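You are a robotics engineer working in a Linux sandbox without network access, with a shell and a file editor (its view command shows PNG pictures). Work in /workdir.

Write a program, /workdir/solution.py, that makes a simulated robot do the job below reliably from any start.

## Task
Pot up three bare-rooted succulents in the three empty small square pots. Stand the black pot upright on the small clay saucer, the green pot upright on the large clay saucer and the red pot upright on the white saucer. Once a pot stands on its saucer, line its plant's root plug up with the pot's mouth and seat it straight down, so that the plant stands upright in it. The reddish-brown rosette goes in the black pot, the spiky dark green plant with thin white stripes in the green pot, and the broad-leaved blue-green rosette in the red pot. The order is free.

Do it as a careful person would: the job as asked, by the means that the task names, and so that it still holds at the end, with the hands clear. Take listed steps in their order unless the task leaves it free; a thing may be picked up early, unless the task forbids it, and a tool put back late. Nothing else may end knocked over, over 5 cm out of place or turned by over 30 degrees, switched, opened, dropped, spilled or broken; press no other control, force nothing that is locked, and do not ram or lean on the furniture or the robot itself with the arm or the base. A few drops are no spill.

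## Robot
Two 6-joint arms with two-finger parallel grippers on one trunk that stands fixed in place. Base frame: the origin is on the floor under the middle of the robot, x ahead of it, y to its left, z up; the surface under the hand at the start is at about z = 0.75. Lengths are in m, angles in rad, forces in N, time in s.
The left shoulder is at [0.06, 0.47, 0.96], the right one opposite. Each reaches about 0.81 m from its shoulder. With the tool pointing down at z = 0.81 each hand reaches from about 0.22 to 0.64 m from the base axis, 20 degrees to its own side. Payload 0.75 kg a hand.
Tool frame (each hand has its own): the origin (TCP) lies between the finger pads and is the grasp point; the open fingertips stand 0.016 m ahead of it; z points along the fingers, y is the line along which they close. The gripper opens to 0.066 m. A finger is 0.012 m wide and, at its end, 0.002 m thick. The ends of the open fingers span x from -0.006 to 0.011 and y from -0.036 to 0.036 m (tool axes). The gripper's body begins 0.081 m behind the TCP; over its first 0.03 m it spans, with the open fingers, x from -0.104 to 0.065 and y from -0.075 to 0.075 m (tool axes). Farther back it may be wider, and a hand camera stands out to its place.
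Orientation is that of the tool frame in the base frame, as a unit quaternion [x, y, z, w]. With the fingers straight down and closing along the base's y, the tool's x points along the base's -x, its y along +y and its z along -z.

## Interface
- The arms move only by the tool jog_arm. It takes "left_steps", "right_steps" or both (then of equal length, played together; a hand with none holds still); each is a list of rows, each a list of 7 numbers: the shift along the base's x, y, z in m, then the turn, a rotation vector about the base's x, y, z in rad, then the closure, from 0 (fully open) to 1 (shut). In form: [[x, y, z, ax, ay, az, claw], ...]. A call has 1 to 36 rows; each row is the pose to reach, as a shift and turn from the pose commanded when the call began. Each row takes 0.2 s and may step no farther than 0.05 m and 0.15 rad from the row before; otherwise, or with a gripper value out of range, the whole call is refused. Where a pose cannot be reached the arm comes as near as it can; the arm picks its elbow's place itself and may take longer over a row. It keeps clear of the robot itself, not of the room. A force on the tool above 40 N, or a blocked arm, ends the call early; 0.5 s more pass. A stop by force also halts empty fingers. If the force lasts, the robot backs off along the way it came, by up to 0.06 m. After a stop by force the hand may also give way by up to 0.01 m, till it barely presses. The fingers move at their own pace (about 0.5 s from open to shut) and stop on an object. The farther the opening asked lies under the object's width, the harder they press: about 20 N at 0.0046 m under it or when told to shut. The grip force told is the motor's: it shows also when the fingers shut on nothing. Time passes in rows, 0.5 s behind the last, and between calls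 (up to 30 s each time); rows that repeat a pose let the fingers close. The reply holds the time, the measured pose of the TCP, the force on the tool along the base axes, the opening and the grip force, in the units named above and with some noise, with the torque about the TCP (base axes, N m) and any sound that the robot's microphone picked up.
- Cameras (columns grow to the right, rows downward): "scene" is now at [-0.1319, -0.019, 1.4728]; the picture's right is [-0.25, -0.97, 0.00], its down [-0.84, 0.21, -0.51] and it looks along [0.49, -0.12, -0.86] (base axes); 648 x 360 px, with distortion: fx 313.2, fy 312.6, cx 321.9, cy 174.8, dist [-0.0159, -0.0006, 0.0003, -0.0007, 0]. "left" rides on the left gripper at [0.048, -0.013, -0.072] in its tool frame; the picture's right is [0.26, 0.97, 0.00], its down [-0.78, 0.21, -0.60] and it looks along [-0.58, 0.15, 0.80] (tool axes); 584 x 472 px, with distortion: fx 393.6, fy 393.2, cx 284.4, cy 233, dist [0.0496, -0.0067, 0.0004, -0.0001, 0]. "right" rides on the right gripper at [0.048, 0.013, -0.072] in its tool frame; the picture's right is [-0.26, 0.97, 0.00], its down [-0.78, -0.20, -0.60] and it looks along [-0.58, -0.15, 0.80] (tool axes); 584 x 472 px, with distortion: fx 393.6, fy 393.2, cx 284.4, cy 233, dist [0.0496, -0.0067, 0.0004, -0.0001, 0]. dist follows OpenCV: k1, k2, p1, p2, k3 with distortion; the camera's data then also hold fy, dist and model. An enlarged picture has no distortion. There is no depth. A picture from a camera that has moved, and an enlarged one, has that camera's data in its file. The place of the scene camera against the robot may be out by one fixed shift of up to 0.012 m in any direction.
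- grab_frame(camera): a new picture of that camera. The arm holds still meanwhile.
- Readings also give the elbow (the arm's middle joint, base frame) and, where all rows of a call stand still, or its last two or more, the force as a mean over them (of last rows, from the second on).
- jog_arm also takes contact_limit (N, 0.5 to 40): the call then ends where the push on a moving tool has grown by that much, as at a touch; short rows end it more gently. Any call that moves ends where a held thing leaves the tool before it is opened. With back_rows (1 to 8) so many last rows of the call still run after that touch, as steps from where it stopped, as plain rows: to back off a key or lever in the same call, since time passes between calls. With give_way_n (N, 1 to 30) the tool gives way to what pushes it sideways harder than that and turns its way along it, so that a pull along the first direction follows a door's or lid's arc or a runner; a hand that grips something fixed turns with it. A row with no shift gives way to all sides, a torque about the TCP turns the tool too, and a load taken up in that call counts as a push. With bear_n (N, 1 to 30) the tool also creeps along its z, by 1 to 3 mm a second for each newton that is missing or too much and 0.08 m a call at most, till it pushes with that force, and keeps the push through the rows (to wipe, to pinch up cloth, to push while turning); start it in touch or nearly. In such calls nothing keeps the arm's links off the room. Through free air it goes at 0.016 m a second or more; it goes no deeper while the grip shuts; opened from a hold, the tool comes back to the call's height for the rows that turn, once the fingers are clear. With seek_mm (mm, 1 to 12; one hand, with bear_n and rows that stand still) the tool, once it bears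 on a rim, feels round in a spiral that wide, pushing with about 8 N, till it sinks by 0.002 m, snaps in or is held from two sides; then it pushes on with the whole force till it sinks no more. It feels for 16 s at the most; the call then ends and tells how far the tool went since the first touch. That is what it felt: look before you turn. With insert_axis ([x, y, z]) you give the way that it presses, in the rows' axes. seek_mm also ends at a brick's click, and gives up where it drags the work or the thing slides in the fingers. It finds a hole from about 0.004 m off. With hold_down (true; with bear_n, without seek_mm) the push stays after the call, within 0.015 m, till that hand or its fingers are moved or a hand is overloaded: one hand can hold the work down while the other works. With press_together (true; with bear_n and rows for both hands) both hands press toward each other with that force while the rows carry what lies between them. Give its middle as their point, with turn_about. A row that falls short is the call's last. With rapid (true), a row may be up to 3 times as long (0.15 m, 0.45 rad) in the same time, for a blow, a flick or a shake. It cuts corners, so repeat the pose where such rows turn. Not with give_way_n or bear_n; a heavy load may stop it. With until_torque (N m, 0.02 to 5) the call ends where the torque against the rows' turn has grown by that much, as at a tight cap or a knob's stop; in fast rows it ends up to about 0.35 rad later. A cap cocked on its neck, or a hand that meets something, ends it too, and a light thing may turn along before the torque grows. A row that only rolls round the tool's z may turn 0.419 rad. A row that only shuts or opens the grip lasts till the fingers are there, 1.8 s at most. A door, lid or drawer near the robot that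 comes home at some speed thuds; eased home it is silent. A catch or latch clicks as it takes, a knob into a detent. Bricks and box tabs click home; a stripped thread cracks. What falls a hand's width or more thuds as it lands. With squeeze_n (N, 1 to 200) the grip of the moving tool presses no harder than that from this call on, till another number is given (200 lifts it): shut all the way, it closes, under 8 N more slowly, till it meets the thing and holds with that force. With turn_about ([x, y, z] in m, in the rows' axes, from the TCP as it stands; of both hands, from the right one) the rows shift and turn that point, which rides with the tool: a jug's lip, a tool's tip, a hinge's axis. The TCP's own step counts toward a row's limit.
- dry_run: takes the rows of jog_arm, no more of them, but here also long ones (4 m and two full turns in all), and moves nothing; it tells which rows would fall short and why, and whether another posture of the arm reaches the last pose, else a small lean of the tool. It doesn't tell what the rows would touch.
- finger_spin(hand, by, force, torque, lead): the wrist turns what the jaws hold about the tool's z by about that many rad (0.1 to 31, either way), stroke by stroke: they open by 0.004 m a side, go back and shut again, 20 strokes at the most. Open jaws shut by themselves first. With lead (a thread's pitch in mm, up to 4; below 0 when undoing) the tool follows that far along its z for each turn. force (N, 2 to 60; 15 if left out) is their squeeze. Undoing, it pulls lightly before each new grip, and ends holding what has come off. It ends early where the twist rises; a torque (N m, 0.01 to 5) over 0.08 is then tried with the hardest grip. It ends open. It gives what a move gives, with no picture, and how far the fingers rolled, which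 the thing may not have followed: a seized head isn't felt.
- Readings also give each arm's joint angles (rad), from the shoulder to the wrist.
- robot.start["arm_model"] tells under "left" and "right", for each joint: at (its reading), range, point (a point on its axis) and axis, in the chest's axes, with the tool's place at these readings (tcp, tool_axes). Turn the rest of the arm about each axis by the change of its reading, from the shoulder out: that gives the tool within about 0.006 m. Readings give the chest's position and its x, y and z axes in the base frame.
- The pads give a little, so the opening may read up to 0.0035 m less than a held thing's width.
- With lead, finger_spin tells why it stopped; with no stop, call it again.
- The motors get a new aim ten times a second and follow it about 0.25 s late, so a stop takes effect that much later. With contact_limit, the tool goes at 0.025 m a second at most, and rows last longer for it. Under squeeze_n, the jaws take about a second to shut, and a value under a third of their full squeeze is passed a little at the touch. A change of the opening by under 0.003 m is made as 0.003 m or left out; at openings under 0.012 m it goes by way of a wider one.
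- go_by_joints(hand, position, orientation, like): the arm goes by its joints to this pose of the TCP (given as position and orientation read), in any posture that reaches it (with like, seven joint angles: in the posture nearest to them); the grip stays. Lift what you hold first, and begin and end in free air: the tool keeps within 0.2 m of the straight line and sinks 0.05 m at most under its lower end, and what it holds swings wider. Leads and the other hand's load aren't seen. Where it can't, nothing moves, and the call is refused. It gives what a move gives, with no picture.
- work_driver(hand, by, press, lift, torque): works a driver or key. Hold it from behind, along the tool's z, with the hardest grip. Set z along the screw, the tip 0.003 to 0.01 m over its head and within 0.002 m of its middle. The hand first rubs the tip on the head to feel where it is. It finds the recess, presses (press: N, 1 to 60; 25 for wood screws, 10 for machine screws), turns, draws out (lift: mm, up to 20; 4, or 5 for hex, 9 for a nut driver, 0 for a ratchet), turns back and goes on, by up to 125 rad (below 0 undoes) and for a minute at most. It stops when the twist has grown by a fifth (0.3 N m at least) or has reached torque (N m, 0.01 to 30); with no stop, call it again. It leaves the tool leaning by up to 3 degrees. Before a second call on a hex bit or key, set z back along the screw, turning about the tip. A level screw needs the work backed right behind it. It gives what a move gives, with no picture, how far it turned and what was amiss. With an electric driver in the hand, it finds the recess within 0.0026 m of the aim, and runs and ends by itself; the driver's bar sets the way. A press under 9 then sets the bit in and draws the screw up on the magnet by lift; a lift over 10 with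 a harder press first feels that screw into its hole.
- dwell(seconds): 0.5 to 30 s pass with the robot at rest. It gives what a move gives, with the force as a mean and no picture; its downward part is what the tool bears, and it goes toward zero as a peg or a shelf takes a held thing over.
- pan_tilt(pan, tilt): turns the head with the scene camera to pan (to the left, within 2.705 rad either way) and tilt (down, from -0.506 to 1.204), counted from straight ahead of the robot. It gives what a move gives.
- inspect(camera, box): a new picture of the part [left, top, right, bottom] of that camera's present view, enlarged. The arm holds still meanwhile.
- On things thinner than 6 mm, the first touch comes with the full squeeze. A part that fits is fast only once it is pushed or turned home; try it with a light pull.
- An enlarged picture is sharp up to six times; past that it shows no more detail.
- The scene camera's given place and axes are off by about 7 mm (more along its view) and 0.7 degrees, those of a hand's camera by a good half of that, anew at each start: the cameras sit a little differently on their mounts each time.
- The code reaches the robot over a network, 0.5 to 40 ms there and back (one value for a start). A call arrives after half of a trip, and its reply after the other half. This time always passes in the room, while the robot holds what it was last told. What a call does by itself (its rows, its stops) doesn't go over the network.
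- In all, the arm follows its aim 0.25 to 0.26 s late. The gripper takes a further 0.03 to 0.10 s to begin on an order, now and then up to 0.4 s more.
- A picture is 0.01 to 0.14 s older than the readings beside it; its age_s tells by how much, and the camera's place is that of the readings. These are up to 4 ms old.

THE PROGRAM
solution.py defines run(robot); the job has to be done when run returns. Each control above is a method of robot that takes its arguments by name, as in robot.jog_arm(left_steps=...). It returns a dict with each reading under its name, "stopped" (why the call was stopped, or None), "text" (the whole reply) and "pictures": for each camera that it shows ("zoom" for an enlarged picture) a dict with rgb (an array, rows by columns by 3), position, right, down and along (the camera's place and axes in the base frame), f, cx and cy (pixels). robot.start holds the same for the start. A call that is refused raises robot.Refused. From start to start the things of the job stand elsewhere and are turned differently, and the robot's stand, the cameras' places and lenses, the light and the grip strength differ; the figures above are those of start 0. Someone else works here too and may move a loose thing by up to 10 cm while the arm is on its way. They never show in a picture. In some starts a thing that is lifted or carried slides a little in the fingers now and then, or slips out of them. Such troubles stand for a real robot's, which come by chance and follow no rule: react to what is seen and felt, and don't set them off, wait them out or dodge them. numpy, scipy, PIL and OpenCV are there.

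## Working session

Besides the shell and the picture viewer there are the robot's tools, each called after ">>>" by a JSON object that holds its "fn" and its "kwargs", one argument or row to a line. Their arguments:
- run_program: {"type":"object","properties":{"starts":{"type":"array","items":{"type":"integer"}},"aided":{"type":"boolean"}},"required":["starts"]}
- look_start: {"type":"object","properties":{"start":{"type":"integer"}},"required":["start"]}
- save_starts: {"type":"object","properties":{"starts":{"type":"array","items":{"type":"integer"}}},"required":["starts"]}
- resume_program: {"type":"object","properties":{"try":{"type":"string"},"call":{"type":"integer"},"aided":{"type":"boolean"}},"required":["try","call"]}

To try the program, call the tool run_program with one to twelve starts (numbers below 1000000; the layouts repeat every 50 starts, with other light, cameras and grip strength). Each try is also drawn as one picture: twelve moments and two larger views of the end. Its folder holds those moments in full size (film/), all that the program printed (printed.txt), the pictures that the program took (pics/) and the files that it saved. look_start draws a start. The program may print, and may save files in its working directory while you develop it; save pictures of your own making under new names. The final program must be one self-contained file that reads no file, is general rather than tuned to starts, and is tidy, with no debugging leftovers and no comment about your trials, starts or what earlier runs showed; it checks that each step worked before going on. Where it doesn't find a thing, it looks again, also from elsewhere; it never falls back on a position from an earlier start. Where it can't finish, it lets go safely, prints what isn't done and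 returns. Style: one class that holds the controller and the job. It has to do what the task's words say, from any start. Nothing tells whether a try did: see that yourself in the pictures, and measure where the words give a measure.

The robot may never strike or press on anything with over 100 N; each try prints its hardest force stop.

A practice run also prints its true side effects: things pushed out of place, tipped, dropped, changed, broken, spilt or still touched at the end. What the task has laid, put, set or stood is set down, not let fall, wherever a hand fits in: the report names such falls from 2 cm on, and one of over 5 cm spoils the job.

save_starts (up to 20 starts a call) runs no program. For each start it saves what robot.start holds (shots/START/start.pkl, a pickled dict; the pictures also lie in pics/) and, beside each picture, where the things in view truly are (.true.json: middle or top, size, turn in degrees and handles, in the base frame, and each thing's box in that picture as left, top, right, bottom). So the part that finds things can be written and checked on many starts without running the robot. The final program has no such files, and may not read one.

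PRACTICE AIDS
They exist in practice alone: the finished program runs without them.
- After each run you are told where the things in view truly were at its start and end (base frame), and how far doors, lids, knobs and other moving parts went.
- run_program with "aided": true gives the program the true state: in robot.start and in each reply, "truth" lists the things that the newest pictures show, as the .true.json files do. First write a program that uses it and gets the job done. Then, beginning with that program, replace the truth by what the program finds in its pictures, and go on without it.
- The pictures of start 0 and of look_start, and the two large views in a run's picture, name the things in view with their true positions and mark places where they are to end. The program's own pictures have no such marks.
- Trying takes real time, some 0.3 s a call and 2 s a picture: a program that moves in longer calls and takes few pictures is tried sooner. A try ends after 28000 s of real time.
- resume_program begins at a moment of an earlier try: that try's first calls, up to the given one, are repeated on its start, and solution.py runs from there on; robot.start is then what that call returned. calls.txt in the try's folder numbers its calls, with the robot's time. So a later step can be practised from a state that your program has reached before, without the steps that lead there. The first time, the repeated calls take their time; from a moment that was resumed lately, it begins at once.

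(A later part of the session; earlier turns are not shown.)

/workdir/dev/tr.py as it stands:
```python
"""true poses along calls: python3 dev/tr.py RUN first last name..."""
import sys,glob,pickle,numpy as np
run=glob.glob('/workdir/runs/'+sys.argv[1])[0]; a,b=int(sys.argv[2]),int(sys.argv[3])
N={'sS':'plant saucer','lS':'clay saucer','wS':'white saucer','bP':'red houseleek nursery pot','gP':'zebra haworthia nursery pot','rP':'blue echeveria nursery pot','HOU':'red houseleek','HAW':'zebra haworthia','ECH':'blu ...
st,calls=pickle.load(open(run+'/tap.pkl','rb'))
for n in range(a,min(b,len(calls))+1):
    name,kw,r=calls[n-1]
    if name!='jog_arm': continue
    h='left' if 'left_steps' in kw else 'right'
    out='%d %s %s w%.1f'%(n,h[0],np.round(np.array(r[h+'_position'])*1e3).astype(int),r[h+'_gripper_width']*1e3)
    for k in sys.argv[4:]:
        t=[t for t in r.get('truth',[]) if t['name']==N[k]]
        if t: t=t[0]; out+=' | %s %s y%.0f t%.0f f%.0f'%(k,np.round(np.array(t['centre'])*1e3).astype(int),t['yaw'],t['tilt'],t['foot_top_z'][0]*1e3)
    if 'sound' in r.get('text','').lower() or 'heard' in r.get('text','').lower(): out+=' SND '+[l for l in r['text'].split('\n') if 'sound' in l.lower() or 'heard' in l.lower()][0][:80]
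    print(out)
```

>>> {"fn": "run_program", "kwargs": {
  "starts": [112,101,108,119,104,105,117,118,122,127,128,129],
  "aided": true
}}

```text
start 112: the program ran to its end; ended at 545 s after 288 calls; force stops 1, the hardest at 40 N; side effects: none; picture: runs/027_start112/film.png
truly, at the start (base frame, m): red houseleek nursery pot middle [0.383, 0.156, 0.779], turned 178.0 degrees; pot saucer top [0.489, 0.199, 0.758], turned 176.0 degrees; zebra haworthia nursery pot middle [0.374, -0.018, 0.779], turned 115.0 degrees; clay saucer top [0.551, 0.04, 0.758], turned 173.0 degrees; blue echeveria nursery pot middle [0.359, -0.289, 0.779], turned -72.0 degrees; saucer top [0.532, -0.149, 0.754], turned 179.0 degrees; red houseleek middle [0.448, 0.418, 0.793], turned -174.0 degrees; pot spare top [0.383, 0.156, 0.753], turned 178.0 degrees; zebra haworthia middle [0.372, 0.081, 0.803], turned 4.0 degrees; pot spare top [0.374, -0.018, 0.753], turned 115.0 degrees; blue echeveria middle [0.36, -0.131, 0.797], turned 174.0 degrees; pot red top [0.359, -0.289, 0.753], turned -72.0 degrees; plant saucer middle [0.489, 0.199, 0.76], turned 176.0 degrees; white saucer middle [0.532, -0.149, 0.761], turned 179.0 degrees; clay saucer middle [0.551, 0.04, 0.764], turned 173.0 degrees
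truly, at the end (base frame, m): red houseleek nursery pot middle [0.485, 0.19, 0.787], turned -120.0 degrees; zebra haworthia nursery pot middle [0.555, 0.043, 0.787], turned 55.0 degrees; clay saucer top [0.551, 0.04, 0.758], turned 173.0 degrees; blue echeveria nursery pot middle [0.531, -0.148, 0.783], turned -147.0 degrees; saucer top [0.532, -0.149, 0.754], turned 179.0 degrees; red houseleek middle [0.487, 0.19, 0.804], turned 60.0 degrees; pot spare top [0.485, 0.19, 0.761], turned -120.0 degrees; zebra haworthia middle [0.557, 0.045, 0.814], turned 55.0 degrees; pot spare top [0.555, 0.043, 0.761], turned 55.0 degrees; blue echeveria middle [0.526, -0.145, 0.804], turned -148.0 degrees; pot red top [0.531, -0.148, 0.757], turned -147.0 degrees; plant saucer middle [0.489, 0.199, 0.76], turned 176.0 degrees; metal scoop middle [0.645, 0.3, 0.771], turned 82.0 degrees; watering jug middle [0.685, 0.585, 0.822], turned 110.0 degrees
   STOP 205 stopped in row 4 (left hand): the force on the tool passed its limit at 40 N (the readings
Setback: the left arm was stopped: stopped in row 4 (left hand): the force on the tool passed its limit at 40 N (the readings are from after the stop); the commanded pose is now the measured one

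start 101: the program ran to its end; ended at 801 s after 418 calls; force stops 0; side effects: echeveria blue was dropped, not set down; picture: runs/027_start101/film.png
truly, at the start (base frame, m): red houseleek nursery pot middle [0.435, 0.073, 0.779], turned 113.0 degrees; pot saucer top [0.491, 0.184, 0.758], turned -14.0 degrees; zebra haworthia nursery pot middle [0.347, -0.112, 0.779], turned -100.0 degrees; clay saucer top [0.51, -0.05, 0.758], turned -90.0 degrees; blue echeveria nursery pot middle [0.417, -0.448, 0.779], turned -150.0 degrees; saucer top [0.521, -0.243, 0.754], turned 94.0 degrees; red houseleek middle [0.5, 0.337, 0.793], turned 133.0 degrees; pot spare top [0.435, 0.073, 0.753], turned 113.0 degrees; zebra haworthia middle [0.352, 0.04, 0.803], turned -104.0 degrees; pot spare top [0.347, -0.112, 0.753], turned -100.0 degrees; blue echeveria middle [0.354, -0.256, 0.797], turned 18.0 degrees; pot red top [0.417, -0.448, 0.753], turned -150.0 degrees; plant saucer middle [0.491, 0.184, 0.76], turned -14.0 degrees; white saucer middle [0.521, -0.243, 0.761], turned 94.0 degrees; clay saucer middle [0.51, -0.05, 0.764], turned -90.0 degrees; metal scoop middle [0.645, 0.25, 0.771], turned 82.0 degrees
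truly, at the end (base frame, m): red houseleek nursery pot middle [0.49, 0.179, 0.787], turned 58.0 degrees; pot saucer top [0.491, 0.184, 0.758], turned -14.0 degrees; zebra haworthia nursery pot middle [0.509, -0.049, 0.787], turned -46.0 degrees; clay saucer top [0.51, -0.05, 0.758], turned -90.0 degrees; saucer top [0.519, -0.241, 0.754], turned 94.0 degrees; red houseleek middle [0.492, 0.178, 0.804], turned 58.0 degrees; pot spare top [0.49, 0.179, 0.761], turned 58.0 degrees; zebra haworthia middle [0.507, -0.05, 0.814], turned -135.0 degrees; pot spare top [0.509, -0.049, 0.761], turned -46.0 degrees; white saucer middle [0.519, -0.241, 0.761], turned 94.0 degrees; plant saucer middle [0.491, 0.184, 0.76], turned -14.0 degrees; watering jug middle [0.685, 0.535, 0.822], turned 110.0 degrees
truly, parts that move: plant mister trigger turns from 0 (shut) to 20 (open) degrees: -0 at the start, -0 to -0 on the way, -0 at the end
Setback: the blue-green rosette is not where it should be
Setback: the blue-green rosette is not where it should be
Not done: the red pot does not stand in the white saucer
Not done: the blue-green rosette does not stand in the red pot

start 108: the program ran to its end; ended at 695 s after 358 calls; force stops 0; side effects: none; picture: runs/027_start108/film.png
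truly, at the start (base frame, m): red houseleek nursery pot middle [0.353, 0.151, 0.779], turned -101.0 degrees; pot saucer top [0.49, 0.248, 0.758], turned -87.0 degrees; zebra haworthia nursery pot middle [0.375, -0.089, 0.779], turned 133.0 degrees; clay saucer top [0.538, -0.012, 0.758], turned -16.0 degrees; blue echeveria nursery pot middle [0.379, -0.39, 0.779], turned -82.0 degrees; saucer top [0.561, -0.305, 0.754], turned -118.0 degrees; red houseleek middle [0.354, 0.306, 0.793], turned -145.0 degrees; pot spare top [0.353, 0.151, 0.753], turned -101.0 degrees; zebra haworthia middle [0.375, 0.05, 0.803], turned 30.0 degrees; pot spare top [0.375, -0.089, 0.753], turned 133.0 degrees; blue echeveria middle [0.353, -0.211, 0.797], turned -43.0 degrees; pot red top [0.379, -0.39, 0.753], turned -82.0 degrees; white saucer middle [0.561, -0.305, 0.761], turned -118.0 degrees; clay saucer middle [0.538, -0.012, 0.764], turned -16.0 degrees; plant saucer middle [0.49, 0.248, 0.76], turned -87.0 degrees; metal scoop middle [0.645, 0.25, 0.771], turned 82.0 degrees
truly, at the end (base frame, m): red houseleek nursery pot middle [0.485, 0.244, 0.787], turned -28.0 degrees; zebra haworthia nursery pot middle [0.534, -0.012, 0.787], turned 39.0 degrees; blue echeveria nursery pot middle [0.559, -0.305, 0.783], turned 107.0 degrees; saucer top [0.561, -0.305, 0.754], turned -118.0 degrees; red houseleek middle [0.483, 0.245, 0.804], turned -119.0 degrees; pot spare top [0.485, 0.244, 0.761], turned -28.0 degrees; zebra haworthia middle [0.535, -0.015, 0.814], turned -50.0 degrees; pot spare top [0.534, -0.012, 0.761], turned 39.0 degrees; blue echeveria middle [0.555, -0.3, 0.804], turned -162.0 degrees; pot red top [0.559, -0.305, 0.757], turned 107.0 degrees; plant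 saucer middle [0.49, 0.248, 0.76], turned -87.0 degrees; white saucer middle [0.561, -0.305, 0.761], turned -118.0 degrees; watering jug middle [0.685, 0.535, 0.822], turned 110.0 degrees
truly, parts that move: plant mister trigger turns from 0 (shut) to 20 (open) degrees: -0 at the start, -0 to -0 on the way, -0 at the end
Setback: the blue-green rosette is not where it should be
Setback: the spiky plant is not where it should be
Setback: the blue-green rosette is not where it should be
Setback: the blue-green rosette is not where it should be

start 119: the program ran to its end; ended at 415 s after 242 calls; force stops 0; side effects: none; picture: runs/027_start119/film.png
truly, at the start (base frame, m): red houseleek nursery pot middle [0.406, 0.182, 0.779], turned 178.0 degrees; pot saucer top [0.521, 0.194, 0.758], turned -87.0 degrees; zebra haworthia nursery pot middle [0.387, -0.058, 0.779], turned 6.0 degrees; clay saucer top [0.532, 0.017, 0.758], turned -21.0 degrees; blue echeveria nursery pot middle [0.466, -0.332, 0.779], turned -177.0 degrees; saucer top [0.51, -0.2, 0.754], turned -90.0 degrees; red houseleek middle [0.425, 0.337, 0.793], turned -10.0 degrees; pot spare top [0.406, 0.182, 0.753], turned 178.0 degrees; zebra haworthia middle [0.35, 0.055, 0.803], turned 103.0 degrees; pot spare top [0.387, -0.058, 0.753], turned 6.0 degrees; blue echeveria middle [0.359, -0.287, 0.797], turned -170.0 degrees; pot red top [0.466, -0.332, 0.753], turned -177.0 degrees; white saucer middle [0.51, -0.2, 0.761], turned -90.0 degrees; clay saucer middle [0.532, 0.017, 0.764], turned -21.0 degrees; plant saucer middle [0.521, 0.194, 0.76], turned -87.0 degrees; green echeveria middle [0.755, -0.181, 0.801], turned -89.0 degrees
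truly, at the end (base frame, m): red houseleek nursery pot middle [0.518, 0.193, 0.787], turned -115.0 degrees; pot saucer top [0.521, 0.194, 0.758], turned -87.0 degrees; zebra haworthia nursery pot middle [0.526, 0.015, 0.787], turned -43.0 degrees; blue echeveria nursery pot middle [0.507, -0.196, 0.783], turned -158.0 degrees; saucer top [0.51, -0.2, 0.754], turned -90.0 degrees; red houseleek middle [0.52, 0.193, 0.804], turned 65.0 degrees; pot spare top [0.518, 0.193, 0.761], turned -115.0 degrees; zebra haworthia middle [0.527, 0.016, 0.814], turned 46.0 degrees; pot spare top [0.526, 0.015, 0.761], turned -43.0 degrees; blue echeveria middle [0.503, -0.194, 0.804], turned -159.0 degrees; pot red top [0.507, -0.196, 0.757], turned -158.0 degrees; white saucer middle [0.51, -0.2, 0.761], turned -90.0 degrees; plant saucer middle [0.521, 0.194, 0.76], turned -87.0 degrees; metal scoop middle [0.645, 0.3, 0.771], turned 82.0 degrees; watering jug middle [0.685, 0.585, 0.822], turned 110.0 degrees

start 104: the program ran to its end; ended at 512 s after 287 calls; force stops 0; side effects: pot spare was dropped, not set down; picture: runs/027_start104/film.png
truly, at the start (base frame, m): red houseleek nursery pot middle [0.283, 0.076, 0.779], turned 20.0 degrees; pot saucer top [0.412, 0.138, 0.758], turned -85.0 degrees; zebra haworthia nursery pot middle [0.272, -0.105, 0.779], turned -81.0 degrees; clay saucer top [0.433, -0.07, 0.758], turned 115.0 degrees; blue echeveria nursery pot middle [0.353, -0.452, 0.779], turned -70.0 degrees; saucer top [0.395, -0.288, 0.754], turned -91.0 degrees; red houseleek middle [0.288, 0.31, 0.793], turned 74.0 degrees; pot spare top [0.283, 0.076, 0.753], turned 20.0 degrees; zebra haworthia middle [0.268, -0.018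, 0.803], turned -94.0 degrees; blue echeveria middle [0.251, -0.207, 0.797], turned 175.0 degrees; pot red top [0.353, -0.452, 0.753], turned -70.0 degrees; plant saucer middle [0.412, 0.138, 0.76], turned -85.0 degrees; clay saucer middle [0.433, -0.07, 0.764], turned 115.0 degrees; white saucer middle [0.395, -0.288, 0.761], turned -91.0 degrees; metal scoop middle [0.545, 0.2, 0.771], turned 82.0 degrees; potting mix tub middle [0.625, -0.015, 0.785], turned -90.0 degrees
truly, at the end (base frame, m): red houseleek nursery pot middle [0.41, 0.141, 0.787], turned 48.0 degrees; pot saucer top [0.412, 0.138, 0.758], turned -85.0 degrees; zebra haworthia nursery pot middle [0.296, -0.16, 0.773], turned -105.0 degrees; clay saucer top [0.433, -0.07, 0.758], turned 115.0 degrees; blue echeveria nursery pot middle [0.391, -0.294, 0.783], turned -50.0 degrees; saucer top [0.395, -0.288, 0.754], turned -91.0 degrees; red houseleek middle [0.41, 0.144, 0.804], turned 138.0 degrees; pot spare top [0.41, 0.141, 0.761], turned 48.0 degrees; zebra haworthia middle [0.306, -0.135, 0.775], turned -15.0 degrees; pot spare top [0.289, -0.185, 0.77], turned -105.0 degrees; blue echeveria middle [0.395, -0.296, 0.804], turned 39.0 degrees; pot red top [0.391, -0.294, 0.757], turned -50.0 degrees; white saucer middle [0.395, -0.288, 0.761], turned -91.0 degrees; watering jug middle [0.585, 0.485, 0.822], turned 110.0 degrees; plant saucer middle [0.412, 0.138, 0.76], turned -85.0 degrees; metal scoop middle [0.545, 0.2, 0.771], turned 82.0 degrees
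truly, parts that move: plant mister trigger turns from 0 (shut) to 20 (open) degrees: -0 at the start, -0 to -0 on the way, -0 at the end
Setback: the reddish rosette is not where it should be
Not done: the green pot does not stand in the large clay saucer
Not done: the spiky plant does not stand in the green pot

start 105: the program ran to its end; ended at 441 s after 270 calls; force stops 0; side effects: none; picture: runs/027_start105/film.png
truly, at the start (base frame, m): red houseleek nursery pot middle [0.248, 0.324, 0.779], turned 62.0 degrees; pot saucer top [0.401, 0.34, 0.758], turned 113.0 degrees; zebra haworthia nursery pot middle [0.273, -0.031, 0.779], turned 88.0 degrees; clay saucer top [0.45, 0.05, 0.758], turned -12.0 degrees; blue echeveria nursery pot middle [0.342, -0.373, 0.779], turned -7.0 degrees; saucer top [0.444, -0.19, 0.754], turned -14.0 degrees; red houseleek middle [0.265, 0.421, 0.793], turned 163.0 degrees; pot spare top [0.248, 0.324, 0.753], turned 62.0 degrees; zebra haworthia middle [0.294, 0.106, 0.803], turned -62.0 degrees; blue echeveria middle [0.272, -0.14, 0.797], turned 6.0 degrees; pot red top [0.342, -0.373, 0.753], turned -7.0 degrees; white saucer middle [0.444, -0.19, 0.761], turned -14.0 degrees; clay saucer middle [0.45, 0.05, 0.764], turned -12.0 degrees; plant saucer middle [0.401, 0.34, 0.76], turned 113.0 degrees; metal scoop middle [0.545, 0.3, 0.771], turned 82.0 degrees; green echeveria middle [0.655, -0.181, 0.801], turned -89.0 degrees
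truly, at the end (base frame, m): red houseleek nursery pot middle [0.399, 0.334, 0.787], turned -19.0 degrees; zebra haworthia nursery pot middle [0.439, 0.045, 0.787], turned 137.0 degrees; clay saucer top [0.45, 0.05, 0.758], turned -12.0 degrees; blue echeveria nursery pot middle [0.448, -0.188, 0.783], turned 29.0 degrees; saucer top [0.446, -0.19, 0.754], turned -13.0 degrees; red houseleek middle [0.401, 0.335, 0.804], turned 71.0 degrees; pot spare top [0.399, 0.334, 0.761], turned -19.0 degrees; zebra haworthia middle [0.437, 0.044, 0.814], turned -134.0 degrees; blue echeveria middle [0.452, -0.191, 0.804], turned 28.0 degrees; pot red top [0.448, -0.188, 0.757], turned 29.0 degrees; plant saucer middle [0.401, 0.34, 0.76], turned 113.0 degrees; metal scoop middle [0.545, 0.3, 0.771], turned 82.0 degrees; watering jug middle [0.585, 0.585, 0.822], turned 110.0 degrees; white saucer middle [0.446, -0.19, 0.761], turned -13.0 degrees; plant mister trigger middle [0.715, 0.361, 0.93], turned to -0.0 degrees (shut 0.0, open 20.0); spoon middle [0.622, 0.3, 0.759], turned -84.0 degrees
truly, parts that move: plant mister trigger turns from 0 (shut) to 20 (open) degrees: -0 at the start, -0 to -0 on the way, -0 at the end

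start 117: the program ran to its end; ended at 511 s after 292 calls; force stops 0; side effects: none; picture: runs/027_start117/film.png
truly, at the start (base frame, m): red houseleek nursery pot middle [0.366, 0.202, 0.779], turned -160.0 degrees; pot saucer top [0.42, 0.305, 0.758], turned -9.0 degrees; zebra haworthia nursery pot middle [0.246, -0.043, 0.779], turned 13.0 degrees; clay saucer top [0.452, 0.062, 0.758], turned 90.0 degrees; blue echeveria nursery pot middle [0.259, -0.26, 0.779], turned -120.0 degrees; saucer top [0.435, -0.212, 0.754], turned -12.0 degrees; red houseleek middle [0.272, 0.305, 0.793], turned 25.0 degrees; pot spare top [0.366, 0.202, 0.753], turned -160.0 degrees; zebra haworthia middle [0.306, 0.058, 0.803], turned 52.0 degrees; blue echeveria middle [0.25, -0.151, 0.797], turned -65.0 degrees; pot red top [0.259, -0.26, 0.753], turned -120.0 degrees; white saucer middle [0.435, -0.212, 0.761], turned -12.0 degrees; clay saucer middle [0.452, 0.062, 0.764], turned 90.0 degrees; plant saucer middle [0.42, 0.305, 0.76], turned -9.0 degrees; green echeveria middle [0.655, -0.181, 0.801], turned -89.0 degrees; metal scoop middle [0.545, 0.3, 0.771], turned 82.0 degrees
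truly, at the end (base frame, m): red houseleek nursery pot middle [0.418, 0.296, 0.787], turned -114.0 degrees; zebra haworthia nursery pot middle [0.449, 0.061, 0.787], turned -37.0 degrees; blue echeveria nursery pot middle [0.433, -0.21, 0.783], turned -148.0 degrees; saucer top [0.435, -0.212, 0.754], turned -12.0 degrees; red houseleek middle [0.421, 0.296, 0.804], turned 66.0 degrees; pot spare top [0.418, 0.296, 0.761], turned -114.0 degrees; zebra haworthia middle [0.451, 0.059, 0.814], turned -37.0 degrees; pot spare top [0.449, 0.061, 0.761], turned -37.0 degrees; blue echeveria middle [0.438, -0.212, 0.804], turned 33.0 degrees; pot red top [0.433, -0.21, 0.757], turned -148.0 degrees; plant saucer middle [0.42, 0.305, 0.76], turned -9.0 degrees; metal scoop middle [0.545, 0.3, 0.771], turned 82.0 degrees; watering jug middle [0.585, 0.585, 0.822], turned 110.0 degrees; white saucer middle [0.435, -0.212, 0.761], turned -12.0 degrees; plant mister trigger middle [0.715, 0.361, 0.93], turned to -0.0 degrees (shut 0.0, open 20.0); spoon middle [0.622, 0.3, 0.759], turned -84.0 degrees
truly, parts that move: plant mister trigger turns from 0 (shut) to 20 (open) degrees: -0 at the start, -0 to -0 on the way, -0 at the end

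start 118: the program ran to its end; ended at 426 s after 241 calls; force stops 0; side effects: none; picture: runs/027_start118/film.png
truly, at the start (base frame, m): red houseleek nursery pot middle [0.284, 0.122, 0.779], turned 84.0 degrees; pot saucer top [0.4, 0.251, 0.758], turned 108.0 degrees; zebra haworthia nursery pot middle [0.276, -0.188, 0.779], turned -101.0 degrees; clay saucer top [0.437, -0.02, 0.758], turned -178.0 degrees; blue echeveria nursery pot middle [0.326, -0.419, 0.779], turned -3.0 degrees; saucer top [0.435, -0.22, 0.754], turned -178.0 degrees; red houseleek middle [0.254, 0.205, 0.793], turned 110.0 degrees; zebra haworthia middle [0.304, -0.006, 0.803], turned -156.0 degrees; pot spare top [0.276, -0.188, 0.753], turned -101.0 degrees; blue echeveria middle [0.283, -0.31, 0.797], turned 113.0 degrees; pot red top [0.326, -0.419, 0.753], turned -3.0 degrees; clay saucer middle [0.437, -0.02, 0.764], turned -178.0 degrees; white saucer middle [0.435, -0.22, 0.761], turned -178.0 degrees; plant saucer middle [0.4, 0.251, 0.76], turned 108.0 degrees; metal scoop middle [0.545, 0.25, 0.771], turned 82.0 degrees; potting mix tub middle [0.625, 0.035, 0.785], turned -90.0 degrees
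truly, at the end (base frame, m): red houseleek nursery pot middle [0.395, 0.242, 0.787], turned 162.0 degrees; zebra haworthia nursery pot middle [0.432, -0.022, 0.787], turned -39.0 degrees; blue echeveria nursery pot middle [0.433, -0.217, 0.783], turned -59.0 degrees; saucer top [0.435, -0.22, 0.754], turned -179.0 degrees; red houseleek middle [0.397, 0.243, 0.804], turned 73.0 degrees; pot spare top [0.395, 0.242, 0.761], turned 162.0 degrees; zebra haworthia middle [0.429, -0.023, 0.814], turned -128.0 degrees; pot spare top [0.432, -0.022, 0.761], turned -39.0 degrees; blue echeveria middle [0.437, -0.22, 0.804], turned 29.0 degrees; pot red top [0.433, -0.217, 0.757], turned -59.0 degrees; plant saucer middle [0.4, 0.251, 0.76], turned 108.0 degrees; watering jug middle [0.585, 0.535, 0.822], turned 110.0 degrees; white saucer middle [0.435, -0.22, 0.761], turned -179.0 degrees; metal scoop middle [0.545, 0.25, 0.771], turned 82.0 degrees; plant mister trigger middle [0.715, 0.311, 0.93], turned to -0.0 degrees (shut 0.0, open 20.0); coral cactus middle [0.678, -0.489, 0.772], turned 33.0 degrees
truly, parts that move: plant mister trigger turns from 0 (shut) to 20 (open) degrees: -0 at the start, -0 to -0 on the way, -0 at the end
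Setback: the spiky plant is not where it should be

start 122: the program ran to its end; ended at 1246 s after 598 calls; force stops 0; side effects: pot spare tipped; pot spare was dropped, not set down; haworthia was dropped, not set down; picture: runs/027_start122/film.png
truly, at the start (base frame, m): red houseleek nursery pot middle [0.347, 0.167, 0.779], turned 36.0 degrees; pot saucer top [0.511, 0.288, 0.758], turned 121.0 degrees; zebra haworthia nursery pot middle [0.396, -0.044, 0.779], turned -179.0 degrees; clay saucer top [0.512, -0.029, 0.758], turned -1.0 degrees; blue echeveria nursery pot middle [0.352, -0.299, 0.779], turned -45.0 degrees; saucer top [0.563, -0.266, 0.754], turned 159.0 degrees; red houseleek middle [0.376, 0.372, 0.793], turned 142.0 degrees; pot spare top [0.347, 0.167, 0.753], turned 36.0 degrees; zebra haworthia middle [0.379, 0.052, 0.803], turned -5.0 degrees; pot spare top [0.396, -0.044, 0.753], turned -179.0 degrees; blue echeveria middle [0.358, -0.184, 0.797], turned 70.0 degrees; pot red top [0.352, -0.299, 0.753], turned -45.0 degrees; clay saucer middle [0.512, -0.029, 0.764], turned -1.0 degrees; plant saucer middle [0.511, 0.288, 0.76], turned 121.0 degrees; white saucer middle [0.563, -0.266, 0.761], turned 159.0 degrees; metal scoop middle [0.645, 0.25, 0.771], turned 82.0 degrees
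truly, at the end (base frame, m): red houseleek nursery pot middle [0.508, 0.291, 0.787], turned 68.0 degrees; pot saucer top [0.511, 0.288, 0.758], turned 121.0 degrees; clay saucer top [0.512, -0.029, 0.758], turned -1.0 degrees; blue echeveria nursery pot middle [0.555, -0.262, 0.783], turned -151.0 degrees; red houseleek middle [0.51, 0.292, 0.804], turned 68.0 degrees; pot spare top [0.508, 0.291, 0.761], turned 68.0 degrees; blue echeveria middle [0.559, -0.266, 0.804], turned 29.0 degrees; pot red top [0.555, -0.262, 0.757], turned -151.0 degrees; plant saucer middle [0.511, 0.288, 0.76], turned 121.0 degrees; white saucer middle [0.563, -0.266, 0.761], turned 159.0 degrees; watering jug middle [0.685, 0.535, 0.822], turned 110.0 degrees
truly, parts that move: plant mister trigger turns from 0 (shut) to 20 (open) degrees: -0 at the start, -0 to -0 on the way, -0 at the end
Setback: the reddish rosette is not where it should be
Setback: the black pot is not where it was
Setback: the reddish rosette is not where it should be
Setback: the reddish rosette is not where it should be
Setback: the black pot is not where it was
Setback: the green pot is not where it should be
Not done: the green pot does not stand in the large clay saucer
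Not done: the spiky plant does not stand in the green pot

start 127: the program ran to its end; ended at 748 s after 404 calls; force stops 0; side effects: echeveria blue was dropped, not set down; picture: runs/027_start127/film.png
truly, at the start (base frame, m): red houseleek nursery pot middle [0.298, 0.211, 0.779], turned 51.0 degrees; pot saucer top [0.402, 0.255, 0.758], turned 94.0 degrees; zebra haworthia nursery pot middle [0.272, -0.024, 0.779], turned -68.0 degrees; clay saucer top [0.42, -0.006, 0.758], turned -94.0 degrees; blue echeveria nursery pot middle [0.261, -0.352, 0.779], turned -56.0 degrees; saucer top [0.463, -0.274, 0.754], turned -123.0 degrees; red houseleek middle [0.362, 0.411, 0.793], turned -33.0 degrees; pot spare top [0.298, 0.211, 0.753], turned 51.0 degrees; zebra haworthia middle [0.28, 0.088, 0.803], turned -49.0 degrees; blue echeveria middle [0.247, -0.159, 0.797], turned -106.0 degrees; pot red top [0.261, -0.352, 0.753], turned -56.0 degrees; clay saucer middle [0.42, -0.006, 0.764], turned -94.0 degrees; plant saucer middle [0.402, 0.255, 0.76], turned 94.0 degrees; metal scoop middle [0.545, 0.3, 0.771], turned 82.0 degrees; potting mix tub middle [0.625, 0.085, 0.785], turned -90.0 degrees; white saucer middle [0.463, -0.274, 0.761], turned -123.0 degrees
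truly, at the end (base frame, m): red houseleek nursery pot middle [0.401, 0.25, 0.787], turned 57.0 degrees; zebra haworthia nursery pot middle [0.422, -0.008, 0.787], turned -129.0 degrees; clay saucer top [0.42, -0.006, 0.758], turned -94.0 degrees; blue echeveria nursery pot middle [0.462, -0.274, 0.783], turned 26.0 degrees; saucer top [0.463, -0.274, 0.754], turned -123.0 degrees; red houseleek middle [0.399, 0.25, 0.804], turned -123.0 degrees; pot spare top [0.401, 0.25, 0.761], turned 57.0 degrees; zebra haworthia middle [0.424, -0.007, 0.814], turned 51.0 degrees; blue echeveria middle [0.466, -0.276, 0.804], turned 27.0 degrees; pot red top [0.462, -0.274, 0.757], turned 26.0 degrees; plant saucer middle [0.402, 0.255, 0.76], turned 94.0 degrees; white saucer middle [0.463, -0.274, 0.761], turned -123.0 degrees; watering jug middle [0.585, 0.585, 0.822], turned 110.0 degrees; metal scoop middle [0.545, 0.3, 0.771], turned 82.0 degrees; plant mister trigger middle [0.715, 0.361, 0.93], turned to -0.0 degrees (shut 0.0, open 20.0); coral cactus middle [0.678, -0.439, 0.772], turned 33.0 degrees
truly, parts that move: plant mister trigger turns from 0 (shut) to 20 (open) degrees: -0 at the start, -0 to -0 on the way, -0 at the end
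Setback: the reddish rosette is not where it should be
Setback: the red pot is not where it should be

start 128: the program ran to its end; ended at 399 s after 238 calls; force stops 0; side effects: none; picture: runs/027_start128/film.png
truly, at the start (base frame, m): red houseleek nursery pot middle [0.248, 0.19, 0.779], turned 6.0 degrees; pot saucer top [0.396, 0.291, 0.758], turned 28.0 degrees; zebra haworthia nursery pot middle [0.273, -0.063, 0.779], turned -39.0 degrees; clay saucer top [0.433, 0.033, 0.758], turned -69.0 degrees; blue echeveria nursery pot middle [0.27, -0.349, 0.779], turned 136.0 degrees; saucer top [0.452, -0.212, 0.754], turned -162.0 degrees; red houseleek middle [0.241, 0.411, 0.793], turned 7.0 degrees; pot spare top [0.248, 0.19, 0.753], turned 6.0 degrees; zebra haworthia middle [0.263, 0.107, 0.803], turned 66.0 degrees; blue echeveria middle [0.264, -0.205, 0.797], turned -38.0 degrees; pot red top [0.27, -0.349, 0.753], turned 136.0 degrees; clay saucer middle [0.433, 0.033, 0.764], turned -69.0 degrees; plant saucer middle [0.396, 0.291, 0.76], turned 28.0 degrees; metal scoop middle [0.545, 0.3, 0.771], turned 82.0 degrees; potting mix tub middle [0.625, 0.085, 0.785], turned -90.0 degrees; white saucer middle [0.452, -0.212, 0.761], turned -162.0 degrees
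truly, at the end (base frame, m): red houseleek nursery pot middle [0.398, 0.287, 0.787], turned 64.0 degrees; pot saucer top [0.396, 0.291, 0.758], turned 28.0 degrees; zebra haworthia nursery pot middle [0.434, 0.035, 0.787], turned -44.0 degrees; clay saucer top [0.433, 0.033, 0.758], turned -69.0 degrees; blue echeveria nursery pot middle [0.453, -0.216, 0.783], turned 20.0 degrees; saucer top [0.452, -0.212, 0.754], turned -163.0 degrees; red houseleek middle [0.4, 0.287, 0.804], turned 64.0 degrees; pot spare top [0.398, 0.287, 0.761], turned 64.0 degrees; zebra haworthia middle [0.436, 0.036, 0.814], turned 46.0 degrees; pot spare top [0.434, 0.035, 0.761], turned -44.0 degrees; blue echeveria middle [0.457, -0.22, 0.804], turned 18.0 degrees; pot red top [0.453, -0.216, 0.757], turned 20.0 degrees; plant saucer middle [0.396, 0.291, 0.76], turned 28.0 degrees; watering jug middle [0.585, 0.585, 0.822], turned 110.0 degrees; metal scoop middle [0.545, 0.3, 0.771], turned 82.0 degrees; white saucer middle [0.452, -0.212, 0.761], turned -163.0 degrees
truly, parts that move: plant mister trigger turns from 0 (shut) to 20 (open) degrees: -0 at the start, -0 to -0 on the way, -0 at the end

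start 129: the program ran to its end; ended at 962 s after 442 calls; force stops 0; side effects: pot red tipped; pot red was dropped, not set down; picture: runs/027_start129/film.png
truly, at the start (base frame, m): red houseleek nursery pot middle [0.299, 0.093, 0.779], turned -88.0 degrees; pot saucer top [0.449, 0.16, 0.758], turned 121.0 degrees; zebra haworthia nursery pot middle [0.323, -0.081, 0.779], turned -101.0 degrees; clay saucer top [0.46, -0.05, 0.758], turned -90.0 degrees; blue echeveria nursery pot middle [0.323, -0.328, 0.779], turned 85.0 degrees; saucer top [0.501, -0.307, 0.754], turned -48.0 degrees; red houseleek middle [0.371, 0.284, 0.793], turned -8.0 degrees; pot spare top [0.299, 0.093, 0.753], turned -88.0 degrees; zebra haworthia middle [0.331, 0.009, 0.803], turned 78.0 degrees; pot spare top [0.323, -0.081, 0.753], turned -101.0 degrees; blue echeveria middle [0.315, -0.192, 0.797], turned -128.0 degrees; pot red top [0.323, -0.328, 0.753], turned 85.0 degrees; plant saucer middle [0.449, 0.16, 0.76], turned 121.0 degrees; clay saucer middle [0.46, -0.05, 0.764], turned -90.0 degrees; white saucer middle [0.501, -0.307, 0.761], turned -48.0 degrees
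truly, at the end (base frame, m): red houseleek nursery pot middle [0.442, 0.166, 0.787], turned -39.0 degrees; pot saucer top [0.449, 0.16, 0.758], turned 121.0 degrees; zebra haworthia nursery pot middle [0.446, -0.052, 0.787], turned -127.0 degrees; blue echeveria nursery pot middle [1.022, -0.375, 0.773], turned -24.0 degrees; saucer top [0.501, -0.307, 0.754], turned -48.0 degrees; red houseleek middle [0.444, 0.166, 0.804], turned 51.0 degrees; pot spare top [0.442, 0.166, 0.761], turned -39.0 degrees; zebra haworthia middle [0.448, -0.05, 0.814], turned 54.0 degrees; pot spare top [0.446, -0.052, 0.761], turned -127.0 degrees; blue echeveria middle [0.687, -0.44, 0.773], turned 125.0 degrees; pot red top [1.032, -0.352, 0.771], turned -24.0 degrees; white saucer middle [0.501, -0.307, 0.761], turned -48.0 degrees; watering jug middle [0.635, 0.535, 0.822], turned 110.0 degrees; plant saucer middle [0.449, 0.16, 0.76], turned 121.0 degrees; metal scoop middle [0.595, 0.25, 0.771], turned 82.0 degrees
Setback: the reddish rosette is not where it should be
Setback: the spiky plant is not where it should be
Setback: the spiky plant is not where it should be
Setback: the red pot is not where it should be
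Not done: the red pot does not stand in the white saucer
Not done: the blue-green rosette does not stand in the red pot
```

```bash
cd /workdir && python3 tmp/t20.py '027*' HOU HAW ECH; for s in 101 104; do echo == $s; python3 dev/lg.py 027_start$s 0 999 x | grep -v -e SURVEY -e GRIP -e RELEASE | cut -c1-230 | tail -22; done
```

```text
01 HOU s3 p0.05 w45 drop 18 tilt  3 | insert   2  -1   1 |  -2  -3   0 |   0   0   0 end tilt 0
04 HOU s2 p0.05 w48 drop 17 tilt  1 | insert   0   0   0 |  -1   1   0 |   0   0   0 end tilt 0
05 HOU s3 p0.05 w46 drop 16 tilt  1 | insert   0   0   0 |  -1  -7   3 |   1   1  -2 end tilt 0
08 HOU s1 p0.05 w44 drop 21 tilt  2 | insert   0   0   1 |  -2  -4   0 |   0   0   0 end tilt 0
12 HOU s3 p0.05 w45 drop 20 tilt  1 | insert   1   0  -1 |  -4  -7   2 |   0  -2  -2 end tilt 0
17 HOU s3 p0.05 w45 drop 18 tilt  2 | insert   1   0   0 |  -3 -10  -1 |   0   0   1 end tilt 0
18 HOU s3 p0.05 w46 drop 17 tilt  1 | insert   0   0   1 |  -3  -9  12 |   0   0   0 end tilt 0
19 HOU s3 p0.25 w44 drop 20 tilt  2 | insert   2  -1   2 |  -1  -2   2 |   0   1   1 end tilt 0
22 HOU s2 p0.05 w44 drop 20 tilt  8 | insert   3  -1   3 |  -3  -8   0 |   0   0   0 end tilt 0
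27 HOU s1 p0.05 w44 drop 18 tilt  3 | insert   0   0  -1 |  -2  -5   0 |   0   0   0 end tilt 0
28 HOU s3 p0.05 w46 drop 14 tilt  3 | insert   2  -1   1 |  -3  -5   3 |   2   1  -1 end tilt 0
29 HOU s3 p0.25 w45 drop 21 tilt  0 | insert   0   0   0 |  -1   1   0 |   0   0   0 end tilt 0
01 HAW s1 p0.60 w42 drop 18 tilt  2 | insert  -1   2   1 |  -8  -5   6 |   1  -5 -14 end tilt 0
04 HAW s1 p0.45 w41 drop -75 tilt  4 | insert   0   0  -1 |   0   0   0 | -29 -30   0 end tilt 4
05 HAW s1 p0.45 w41 drop 21 tilt  2 | insert   1   0   0 |  -8  -8   7 |  -1   2  -5 end tilt 0
08 HAW s1 p0.60 w42 drop 15 tilt  2 | insert   0  -1  -3 |  -1   2  -1 |   0   0   0 end tilt 0
12 HAW s3 p0.60 w41 drop 21 tilt  2 | insert  -1   0  -2 |   5   3   6 |   0   0   0 end tilt 0
17 HAW s3 p0.45 w41 drop 19 tilt  3 | insert   0   0   1 | -18 -10  22 |  -1   1  -4 end tilt 0
18 HAW s1 p0.45 w43 drop 14 tilt  2 | insert   1   0   1 |  -4  -5   0 |   1   3   1 end tilt 0
19 HAW s3 p0.60 w41 drop 20 tilt  6 | insert   0   2   5 |  -7  -4  -2 |   0   0   0 end tilt 0
22 HAW s1 p0.45 w40 drop -79 tilt  2 | insert   0   0   0 |   0   1   0 | -26 -24   0 end tilt 2
27 HAW s3 p0.45 w41 drop 22 tilt  3 | insert   0   0  -1 |   4  -3   1 |   0   0   0 end tilt 0
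28 HAW s3 p0.45 w41 drop 21 tilt  2 | insert   3  -1   4 |   2   1   1 |   0   0   0 end tilt 0
29 HAW s3 p0.60 w41 drop 18 tilt  4 | insert  -2   2   0 | -11  -5   8 |   0   0   0 end tilt 0
01 ECH s2 p0.05 w44 drop -55 tilt  1 | insert   0   0  -1 |  -4   6  -1 |  -6  14   6 end tilt 11
04 ECH s0 p0.05 w45 drop 24 tilt  1 | insert  -1   0   0 |   3  -7   5 |  -4   2   7 end tilt 0
05 ECH s0 p0.05 w46 drop 16 tilt  4 | insert   3  -1  -5 |   0   3   3 |   0   0   0 end tilt 0
08 ECH s0 p0.05 w44 drop -54 tilt  2 | insert   2   0   1 |   6 -12   5 |  -3 -11   2 end tilt 8
12 ECH s2 p0.25 w46 drop 14 tilt  1 | insert   0   0   0 |   1   0  -3 |   0   0   0 end tilt 0
17 ECH s0 p0.05 w45 drop 21 tilt  5 | insert   1  -1  -1 |   0   1  -1 |   0   0   0 end tilt 0
18 ECH s0 p0.05 w48 drop 18 tilt  4 | insert   0   0   0 |  -2   2  -1 |   0   0   0 end tilt 0
19 ECH s2 p0.05 w46 drop 23 tilt  2 | insert   0   0   0 |  -3   4  -8 |   0   0   0 end tilt 0
22 ECH s0 p0.25 w47 drop 20 tilt  2 | insert   0   0   0 |  -4   4   8 |   0   0   0 end tilt 0
27 ECH s2 p0.05 w44 drop -53 tilt  1 | insert   0   0   0 |  -3  13   4 |  -9   8   0 end tilt 9
28 ECH s0 p0.05 w46 drop 24 tilt  1 | insert   1   0   0 |   1  -3 -12 |   0   0   0 end tilt 0
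29 ECH s2 p0.05 w44 drop -64 tilt  3 | insert  -2   1  -2 |  -4   9   6 | -13   7   0 end tilt 11
== 101
151 PLACED ECH right cost 0.55 side 2 pitch 0.05 rel yaw -0 [0.511, -0.224, 0.883] yaw -149.0 tilt 11 foot 0.829
171 FOUND wS[5.6 -1.7 -0.2|0] lS[3.9 0.9 -0.1|0] sS[3.9 1.1 0.0|0] rP[418.3 437.7 779.5|26|t71/84] gP[3.6 0.7 0.2|-0] bP[4.1 1.0 0|-1] ECH[283.4 509.7 785.2|71|t74/81] HAW[4.8 0.8 -0.1|0] HOU[4.6 1.1 0|-1]
171 PICK gP right cost 0.59 side 0 pitch 0.45 rel yaw -61 [0.347, -0.112, 0.779] yaw -100 tilt 0 foot 0.75
182 PLACE gP right cost 0.59 side 0 pitch 0.45 rel yaw -60 [0.348, -0.11, 0.795] yaw -100 tilt 0 foot 0.766
199 PLACED gP right cost 0.59 side 0 pitch 0.45 rel yaw 0 [0.509, 052, 0.787] yaw -49.0 tilt 0 foot 0.758
215 FOUND wS[5.5 -1.1 -0.2|0] lS[2.9 1.7 0.5|0|t1/0] sS[3.5 1.5 0.0|0] rP[331.0 391.5 777.7|3|t91/84] gP[4.1 1.7 -0.4|-0|t1/0] bP[3.8 1.5 0|-1] ECH[282.1 510.2 787.7|71|t74/81] HAW[4.6 1.3 -0.1|0] HOU[4.1 1.5 0|-1]
215 PICK bP left cost 0.87 side 0 pitch 0.05 rel yaw 68 [0.435, 0.073, 0.779] yaw 113.0 tilt 0 foot 0.75
230 PLACE bP left cost 0.87 side 0 pitch 0.05 rel yaw 69 [0.436, 0.073, 0.794] yaw 113.0 tilt 0 foot 0.765
248 PLACED bP left cost 0.87 side 0 pitch 0.05 rel yaw -0 [0.49, 0.183, 0.787] yaw 57.0 tilt 0 foot 0.758
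268 FOUND wS[5.5 -1.0 -0.3|0] lS[3.4 1.8 0.6|0|t1/0] sS[4.6 1.5 0.4|0|t1/0] rP[347.6 432.6 776.3|-21|t87/84] gP[4.5 1.8 -0.3|-0|t1/0] bP[5.3 2.6 -0.1|-0|t1/0] ECH MISSING HAW[5.4 1.8 -0.1|-0] HOU[5.7 1.6 0|-1]
268 PICK HOU left cost 0.26 side 3 pitch 0.05 rel yaw 58 [0.5, 0.337, 0.793] yaw 133.0 tilt 0 foot 0.75
279 PLACE HOU left cost 0.26 side 3 pitch 0.05 rel yaw 59 [0.5, 0.338, 0.807] yaw 133.0 tilt 0 foot 0.764
299 PLACED HOU left cost 0.26 side 3 pitch 0.05 rel yaw 1 [0.492, 0.178, 0.804] yaw 58.0 tilt 0 foot 0.761
316 FOUND wS[5.8 -0.4 -0.2|0] lS[3.7 2.4 0.6|0|t1/0] sS[5.1 2.2 0|0|t1/0] rP[347.6 432.7 776.3|-21|t87/84] gP[4.8 2.4 -0.3|-0|t1/0] bP[5.7 2.4 0.8|-1|t1/0] ECH MISSING HAW[5.7 2.4 -0.1|0] HOU[5.7 4.3 1.0|-2|t2/0]
316 PICK HAW left cost 1.98 side 1 pitch 0.60 rel yaw 41 [0.352, 0.04, 0.803] yaw -104.0 tilt 0 foot 0.75
333 PLACE HAW left cost 1.98 side 1 pitch 0.60 rel yaw 42 [0.352, 0.04, 0.818] yaw -104.0 tilt 0 foot 0.765
353 PLACED HAW left cost 1.98 side 1 pitch 0.60 rel yaw -0 [0.499, 062, 0.814] yaw -144.0 tilt 0 foot 0.761
360 FOUND wS[6.6 0.3 -0.4|0] lS[3.2 3.2 1.8|0|t1/0] sS[5.4 2.9 0.1|0|t1/0] rP[348.0 433.3 776.3|-21|t87/84] gP[6.4 2.6 -0.5|1|t1/0] bP[6.0 3.1 0.9|-1|t1/0] ECH[390.2 446.3 786.5|-45|t86/81] HAW[11.7 5.6 -4.9|1|t3/0] HOU[5.9 4.9 1.
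360 PICK gP right cost 5.28 side 0 pitch 0.60 rel yaw -8 [0.501, 06, 0.787] yaw -56.0 tilt 0 foot 0.758
380 PLACE gP right cost 5.28 side 0 pitch 0.60 rel yaw -8 [0.5, 06, 0.803] yaw -56.0 tilt 0 foot 0.774
398 PLACED gP right cost 5.28 side 0 pitch 0.60 rel yaw -0 [0.509, 049, 0.787] yaw -46.0 tilt 0 foot 0.758
418 FOUND wS[6.7 0.4 -0.4|0] lS[3.6 3.2 1.2|0|t1/0] sS[5.9 2.9 -0.7|0|t1/0] rP[329.7 370.5 756.0|9|t0/84] gP[5.5 3.0 0.7|1|t1/0] bP[4.4 2.7 2.8|-1|t1/0] ECH[414.8 429.8 764.0|103|t0/81] HAW[9.3 0.8 -4.4|-0|t1/0] HOU[5.8 4.8 1.0|-2
== 104
76 PLACE rP right cost 0.19 side 0 pitch 0.05 rel yaw 17 [0.354, -0.452, 0.795] yaw -70 tilt 1 foot 0.766
91 PLACED rP right cost 0.19 side 0 pitch 0.05 rel yaw -0 [0.393, -0.289, 0.783] yaw -62.0 tilt 0 foot 0.754
95 FOUND wS[-0.4 -5.2 0.0|0] lS[2.4 -5.4 -0.1|0] sS[4.8 -4.7 0.3|0|t1/0] rP[-0.5 -5.4 -0.1|-0|t1/0] gP[1.4 -3.8 0.0|-2] bP[5.5 -4.6 -0.2|-1|t1/0] ECH[-0.5 -3.7 0|-1] HAW[3.1 -4.0 0.1|-0] HOU[6.3 -3.3 0|-2]
95 PICK ECH right cost 0.22 side 0 pitch 0.05 rel yaw 122 [0.251, -0.207, 0.797] yaw 175.0 tilt 0 foot 0.75
109 PLACE ECH right cost 0.22 side 0 pitch 0.05 rel yaw 117 [0.255, -0.206, 0.813] yaw 170 tilt 6 foot 0.763
127 PLACED ECH right cost 0.22 side 0 pitch 0.05 rel yaw 0 [0.395, -0.296, 0.804] yaw 39.0 tilt 0 foot 0.757
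133 FOUND wS[-0.5 -4.7 -0.6|0] lS[2.2 -4.7 -0.1|0] sS[4.8 -4.0 0.3|0|t1/0] rP[-1.1 -4.7 -0.1|-2|t1/0] gP[1.1 -2.9 0.2|-1] bP[5.6 -3.8 -0.1|-1|t1/0] ECH[-0.8 -3.9 -0.4|-1|t1/0] HAW[3.0 -3.0 0.1|-0] HOU[6.6 -2.3 0|-2]
133 PICK HOU left cost 0.28 side 3 pitch 0.05 rel yaw 17 [0.288, 0.31, 0.793] yaw 74.0 tilt 0 foot 0.75
138 BACKOUT HOU left cost 0.28 side 3 pitch 0.05 rel yaw 17 [0.278, 0.389, 0.793] yaw 91.0 tilt 0 foot 0.75
145 FOUND wS[-0.5 -4.9 -0.6|0] lS[2.2 -4.8 -0.2|0] sS[4.8 -4.0 0.4|0|t1/0] rP[-1.0 -4.9 -0.1|-2|t1/0] gP[1.1 -3.1 0.2|-1] bP[5.5 -4.2 -0.3|-1|t1/0] ECH[-0.7 -4.0 -0.4|-1|t1/0] HAW[3.0 -3.2 0.1|-0] HOU[7.6 -2.1 -0.1|-1]
145 PICK gP right cost 0.29 side 1 pitch 0.25 rel yaw 38 [0.272, -0.105, 0.779] yaw -81.0 tilt 0 foot 0.75
159 PLACE gP right cost 0.29 side 1 pitch 0.25 rel yaw 39 [0.274, -0.104, 0.794] yaw -82.0 tilt 0 foot 0.765
175 PLACED gP right cost 0.29 side 1 pitch 0.25 rel yaw -0 [0.432, 069, 0.787] yaw -134.0 tilt 0 foot 0.758
180 FOUND wS[-0.9 -4.8 -0.6|0] lS[0.9 -4.4 1.2|0|t1/0] sS[5.2 -4.1 0.4|0|t1/0] rP[-1.4 -4.8 -0.2|-2|t1/0] gP[2.5 -5.3 -0.2|-1|t1/0] bP[5.9 -4.3 -0.2|-1|t1/0] ECH[-1.1 -4.0 -0.5|-1|t1/0] HAW[2.9 -2.9 0.1|-1] HOU[8.6 -2.1 -0.1|-1]
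180 PICK HOU left cost 0.48 side 2 pitch 0.05 rel yaw -70 [0.278, 0.389, 0.793] yaw 91.0 tilt 0 foot 0.75
198 PLACE HOU left cost 0.48 side 2 pitch 0.05 rel yaw -68 [0.277, 0.389, 0.807] yaw 92.0 tilt 0 foot 0.764
215 PLACED HOU left cost 0.48 side 2 pitch 0.05 rel yaw 0 [0.41, 0.144, 0.804] yaw 138.0 tilt 0 foot 0.761
219 FOUND wS[-0.6 -5.2 -0.6|0] lS[0.8 -4.7 1.1|0|t1/0] sS[4.8 -4.5 -0.1|0|t1/0] rP[-1.2 -5.2 -0.1|-2|t1/0] gP[2.4 -5.7 -0.2|-1|t1/0] bP[5.7 -4.7 -0.4|-2|t1/0] ECH[-0.9 -4.3 -0.4|-1|t1/0] HAW[2.6 -3.5 0.1|-1] HOU[5.9 -5.4 0.2|-1|t2
219 PICK HAW right cost 0.64 side 1 pitch 0.45 rel yaw -70 [0.268, 018, 0.803] yaw -94.0 tilt 0 foot 0.75
234 PLACE HAW right cost 0.64 side 1 pitch 0.45 rel yaw -66 [0.27, 016, 0.817] yaw -93.0 tilt 2 foot 0.763
253 PLACED HAW right cost 0.64 side 1 pitch 0.45 rel yaw -2 [0.405, -0.102, 0.911] yaw -47.0 tilt 4 foot 0.855
287 FOUND wS[-0.3 -5.1 -0.6|0] lS[2.0 -4.9 -0.2|0|t1/0] sS[4.3 -4.6 0.5|0|t1/0] rP[-0.8 -5.2 -0.1|-2|t1/0] gP[-66.8 -184.3 25.7|16|t87/85] bP[5.2 -4.7 0.3|-1|t1/0] ECH[-0.6 -4.2 -0.3|-1|t1/0] HAW[-17.1 -51.8 34.3|8|t81/84] HOU[6.0
```

```bash
cd /workdir && python3 dev/tr.py 027_start104 246 254 HAW gP; echo; python3 dev/tr.py 027_start101 144 152 ECH rP; echo; python3 dev/lg.py 027_start122 0 999 x | grep -e 'PLACED HAW'; python3 dev/lg.py 027_start108 0 999 x | grep -e 'PLACED ECH' -e BACKOUT;  python3 dev/lg.py 027_start127 0 999 x | grep -e 'PLACED ECH'; python3 dev/lg.py 027_start129 0 999 x | grep -e 'PLACED ECH'; grep -h "GRIP 0" runs/027*/log.txt | awk '{print $4}' | sort -n | uniq -c | tr '\n' ';'
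```

```text
246 r [424 -70 860] w41.0 | HAW [433 -74 861] y-46 t2 f807 | gP [432 -69 787] y-134 t0 f758
247 r [424 -69 860] w41.0 | HAW [433 -73 861] y-45 t2 f807 | gP [432 -69 787] y-134 t0 f758
248 r [423 -70 864] w41.0 | HAW [432 -74 864] y-46 t2 f810 | gP [432 -69 787] y-134 t0 f758
250 r [424 -68 842] w41.0 | HAW [432 -72 842] y-47 t4 f786 | gP [432 -69 787] y-135 t0 f758
251 r [425 -69 835] w41.0 | HAW [434 -72 836] y-47 t4 f780 | gP [432 -69 787] y-135 t0 f758
252 r [425 -69 835] w42.2 | HAW [434 -72 835] y-47 t4 f779 | gP [432 -69 787] y-135 t0 f758
253 r [396 -98 911] w42.2 | HAW [ 405 -102  911] y-47 t4 f855 | gP [403 -99 862] y-135 t0 f833
254 r [ 339 -432 1030] w42.2 | HAW [ 346 -436 1029] y-84 t27 f968 | gP [ 323 -436  986] y-170 t29 f949

144 r [ 515 -245  854] w44.1 | ECH [ 518 -242  849] y-155 t1 f802 | rP [ 521 -243  783] y-154 t0 f754
145 r [ 513 -244  855] w44.1 | ECH [ 516 -241  850] y-154 t1 f802 | rP [ 521 -243  783] y-154 t0 f754
146 r [ 515 -243  856] w44.1 | ECH [ 518 -240  851] y-155 t1 f803 | rP [ 521 -243  783] y-154 t0 f754
148 r [ 517 -243  836] w44.1 | ECH [ 520 -240  831] y-155 t1 f783 | rP [ 521 -243  783] y-155 t0 f754
149 r [ 514 -246  827] w44.1 | ECH [ 517 -243  822] y-155 t1 f774 | rP [ 521 -243  783] y-155 t0 f754
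150 r [ 515 -247  828] w65.7 | ECH [ 512 -235  819] y-156 t1 f771 | rP [ 517 -237  785] y-156 t5 f754
151 r [ 510 -239  906] w65.9 | ECH [ 511 -224  883] y-149 t11 f829 | rP [ 511 -223  858] y-150 t7 f825
152 r [ 331 -438 1030] w65.9 | ECH [ 339 -419 1009] y-173 t19 f954 | rP [ 339 -415  984] y-174 t15 f949

243 PLACED HAW right cost 0.86 side 1 pitch 0.45 rel yaw -1 [0.484, 053, 0.919] yaw -48.0 tilt 2 foot 0.865
79 BACKOUT ECH right cost 0.28 side 0 pitch 0.25 rel yaw -84 [0.422, -0.19, 0.797] yaw -54.0 tilt 0 foot 0.75
156 PLACED ECH right cost 0.30 side 0 pitch 0.05 rel yaw -1 [0.565, -0.332, 0.887] yaw 26.0 tilt 8 foot 0.834
218 BACKOUT HAW right cost 1.49 side 1 pitch 0.60 rel yaw 62 [0.375, 0.05, 0.803] yaw 30 tilt 0 foot 0.75
316 BACKOUT ECH left cost 5.69 side 2 pitch 0.70 rel yaw -49 [0.555, -0.3, 0.804] yaw -162.0 tilt 0 foot 0.757
335 BACKOUT ECH left cost 6.49 side 0 pitch 0.70 rel yaw -44 [0.555, -0.3, 0.804] yaw -162.0 tilt 0 foot 0.757
137 PLACED ECH right cost 0.22 side 2 pitch 0.05 rel yaw -1 [0.447, -0.253, 0.887] yaw -150 tilt 9 foot 0.834
109 PLACED ECH right cost 0.21 side 2 pitch 0.05 rel yaw 0 [0.483, -0.284, 0.895] yaw -155.0 tilt 11 foot 0.841
      1 41.1;      1 42.2;     14 65.5;      9 65.6;      8 65.7;      8 65.8;     27 65.9;     33 66.0;      3 66.1;
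```

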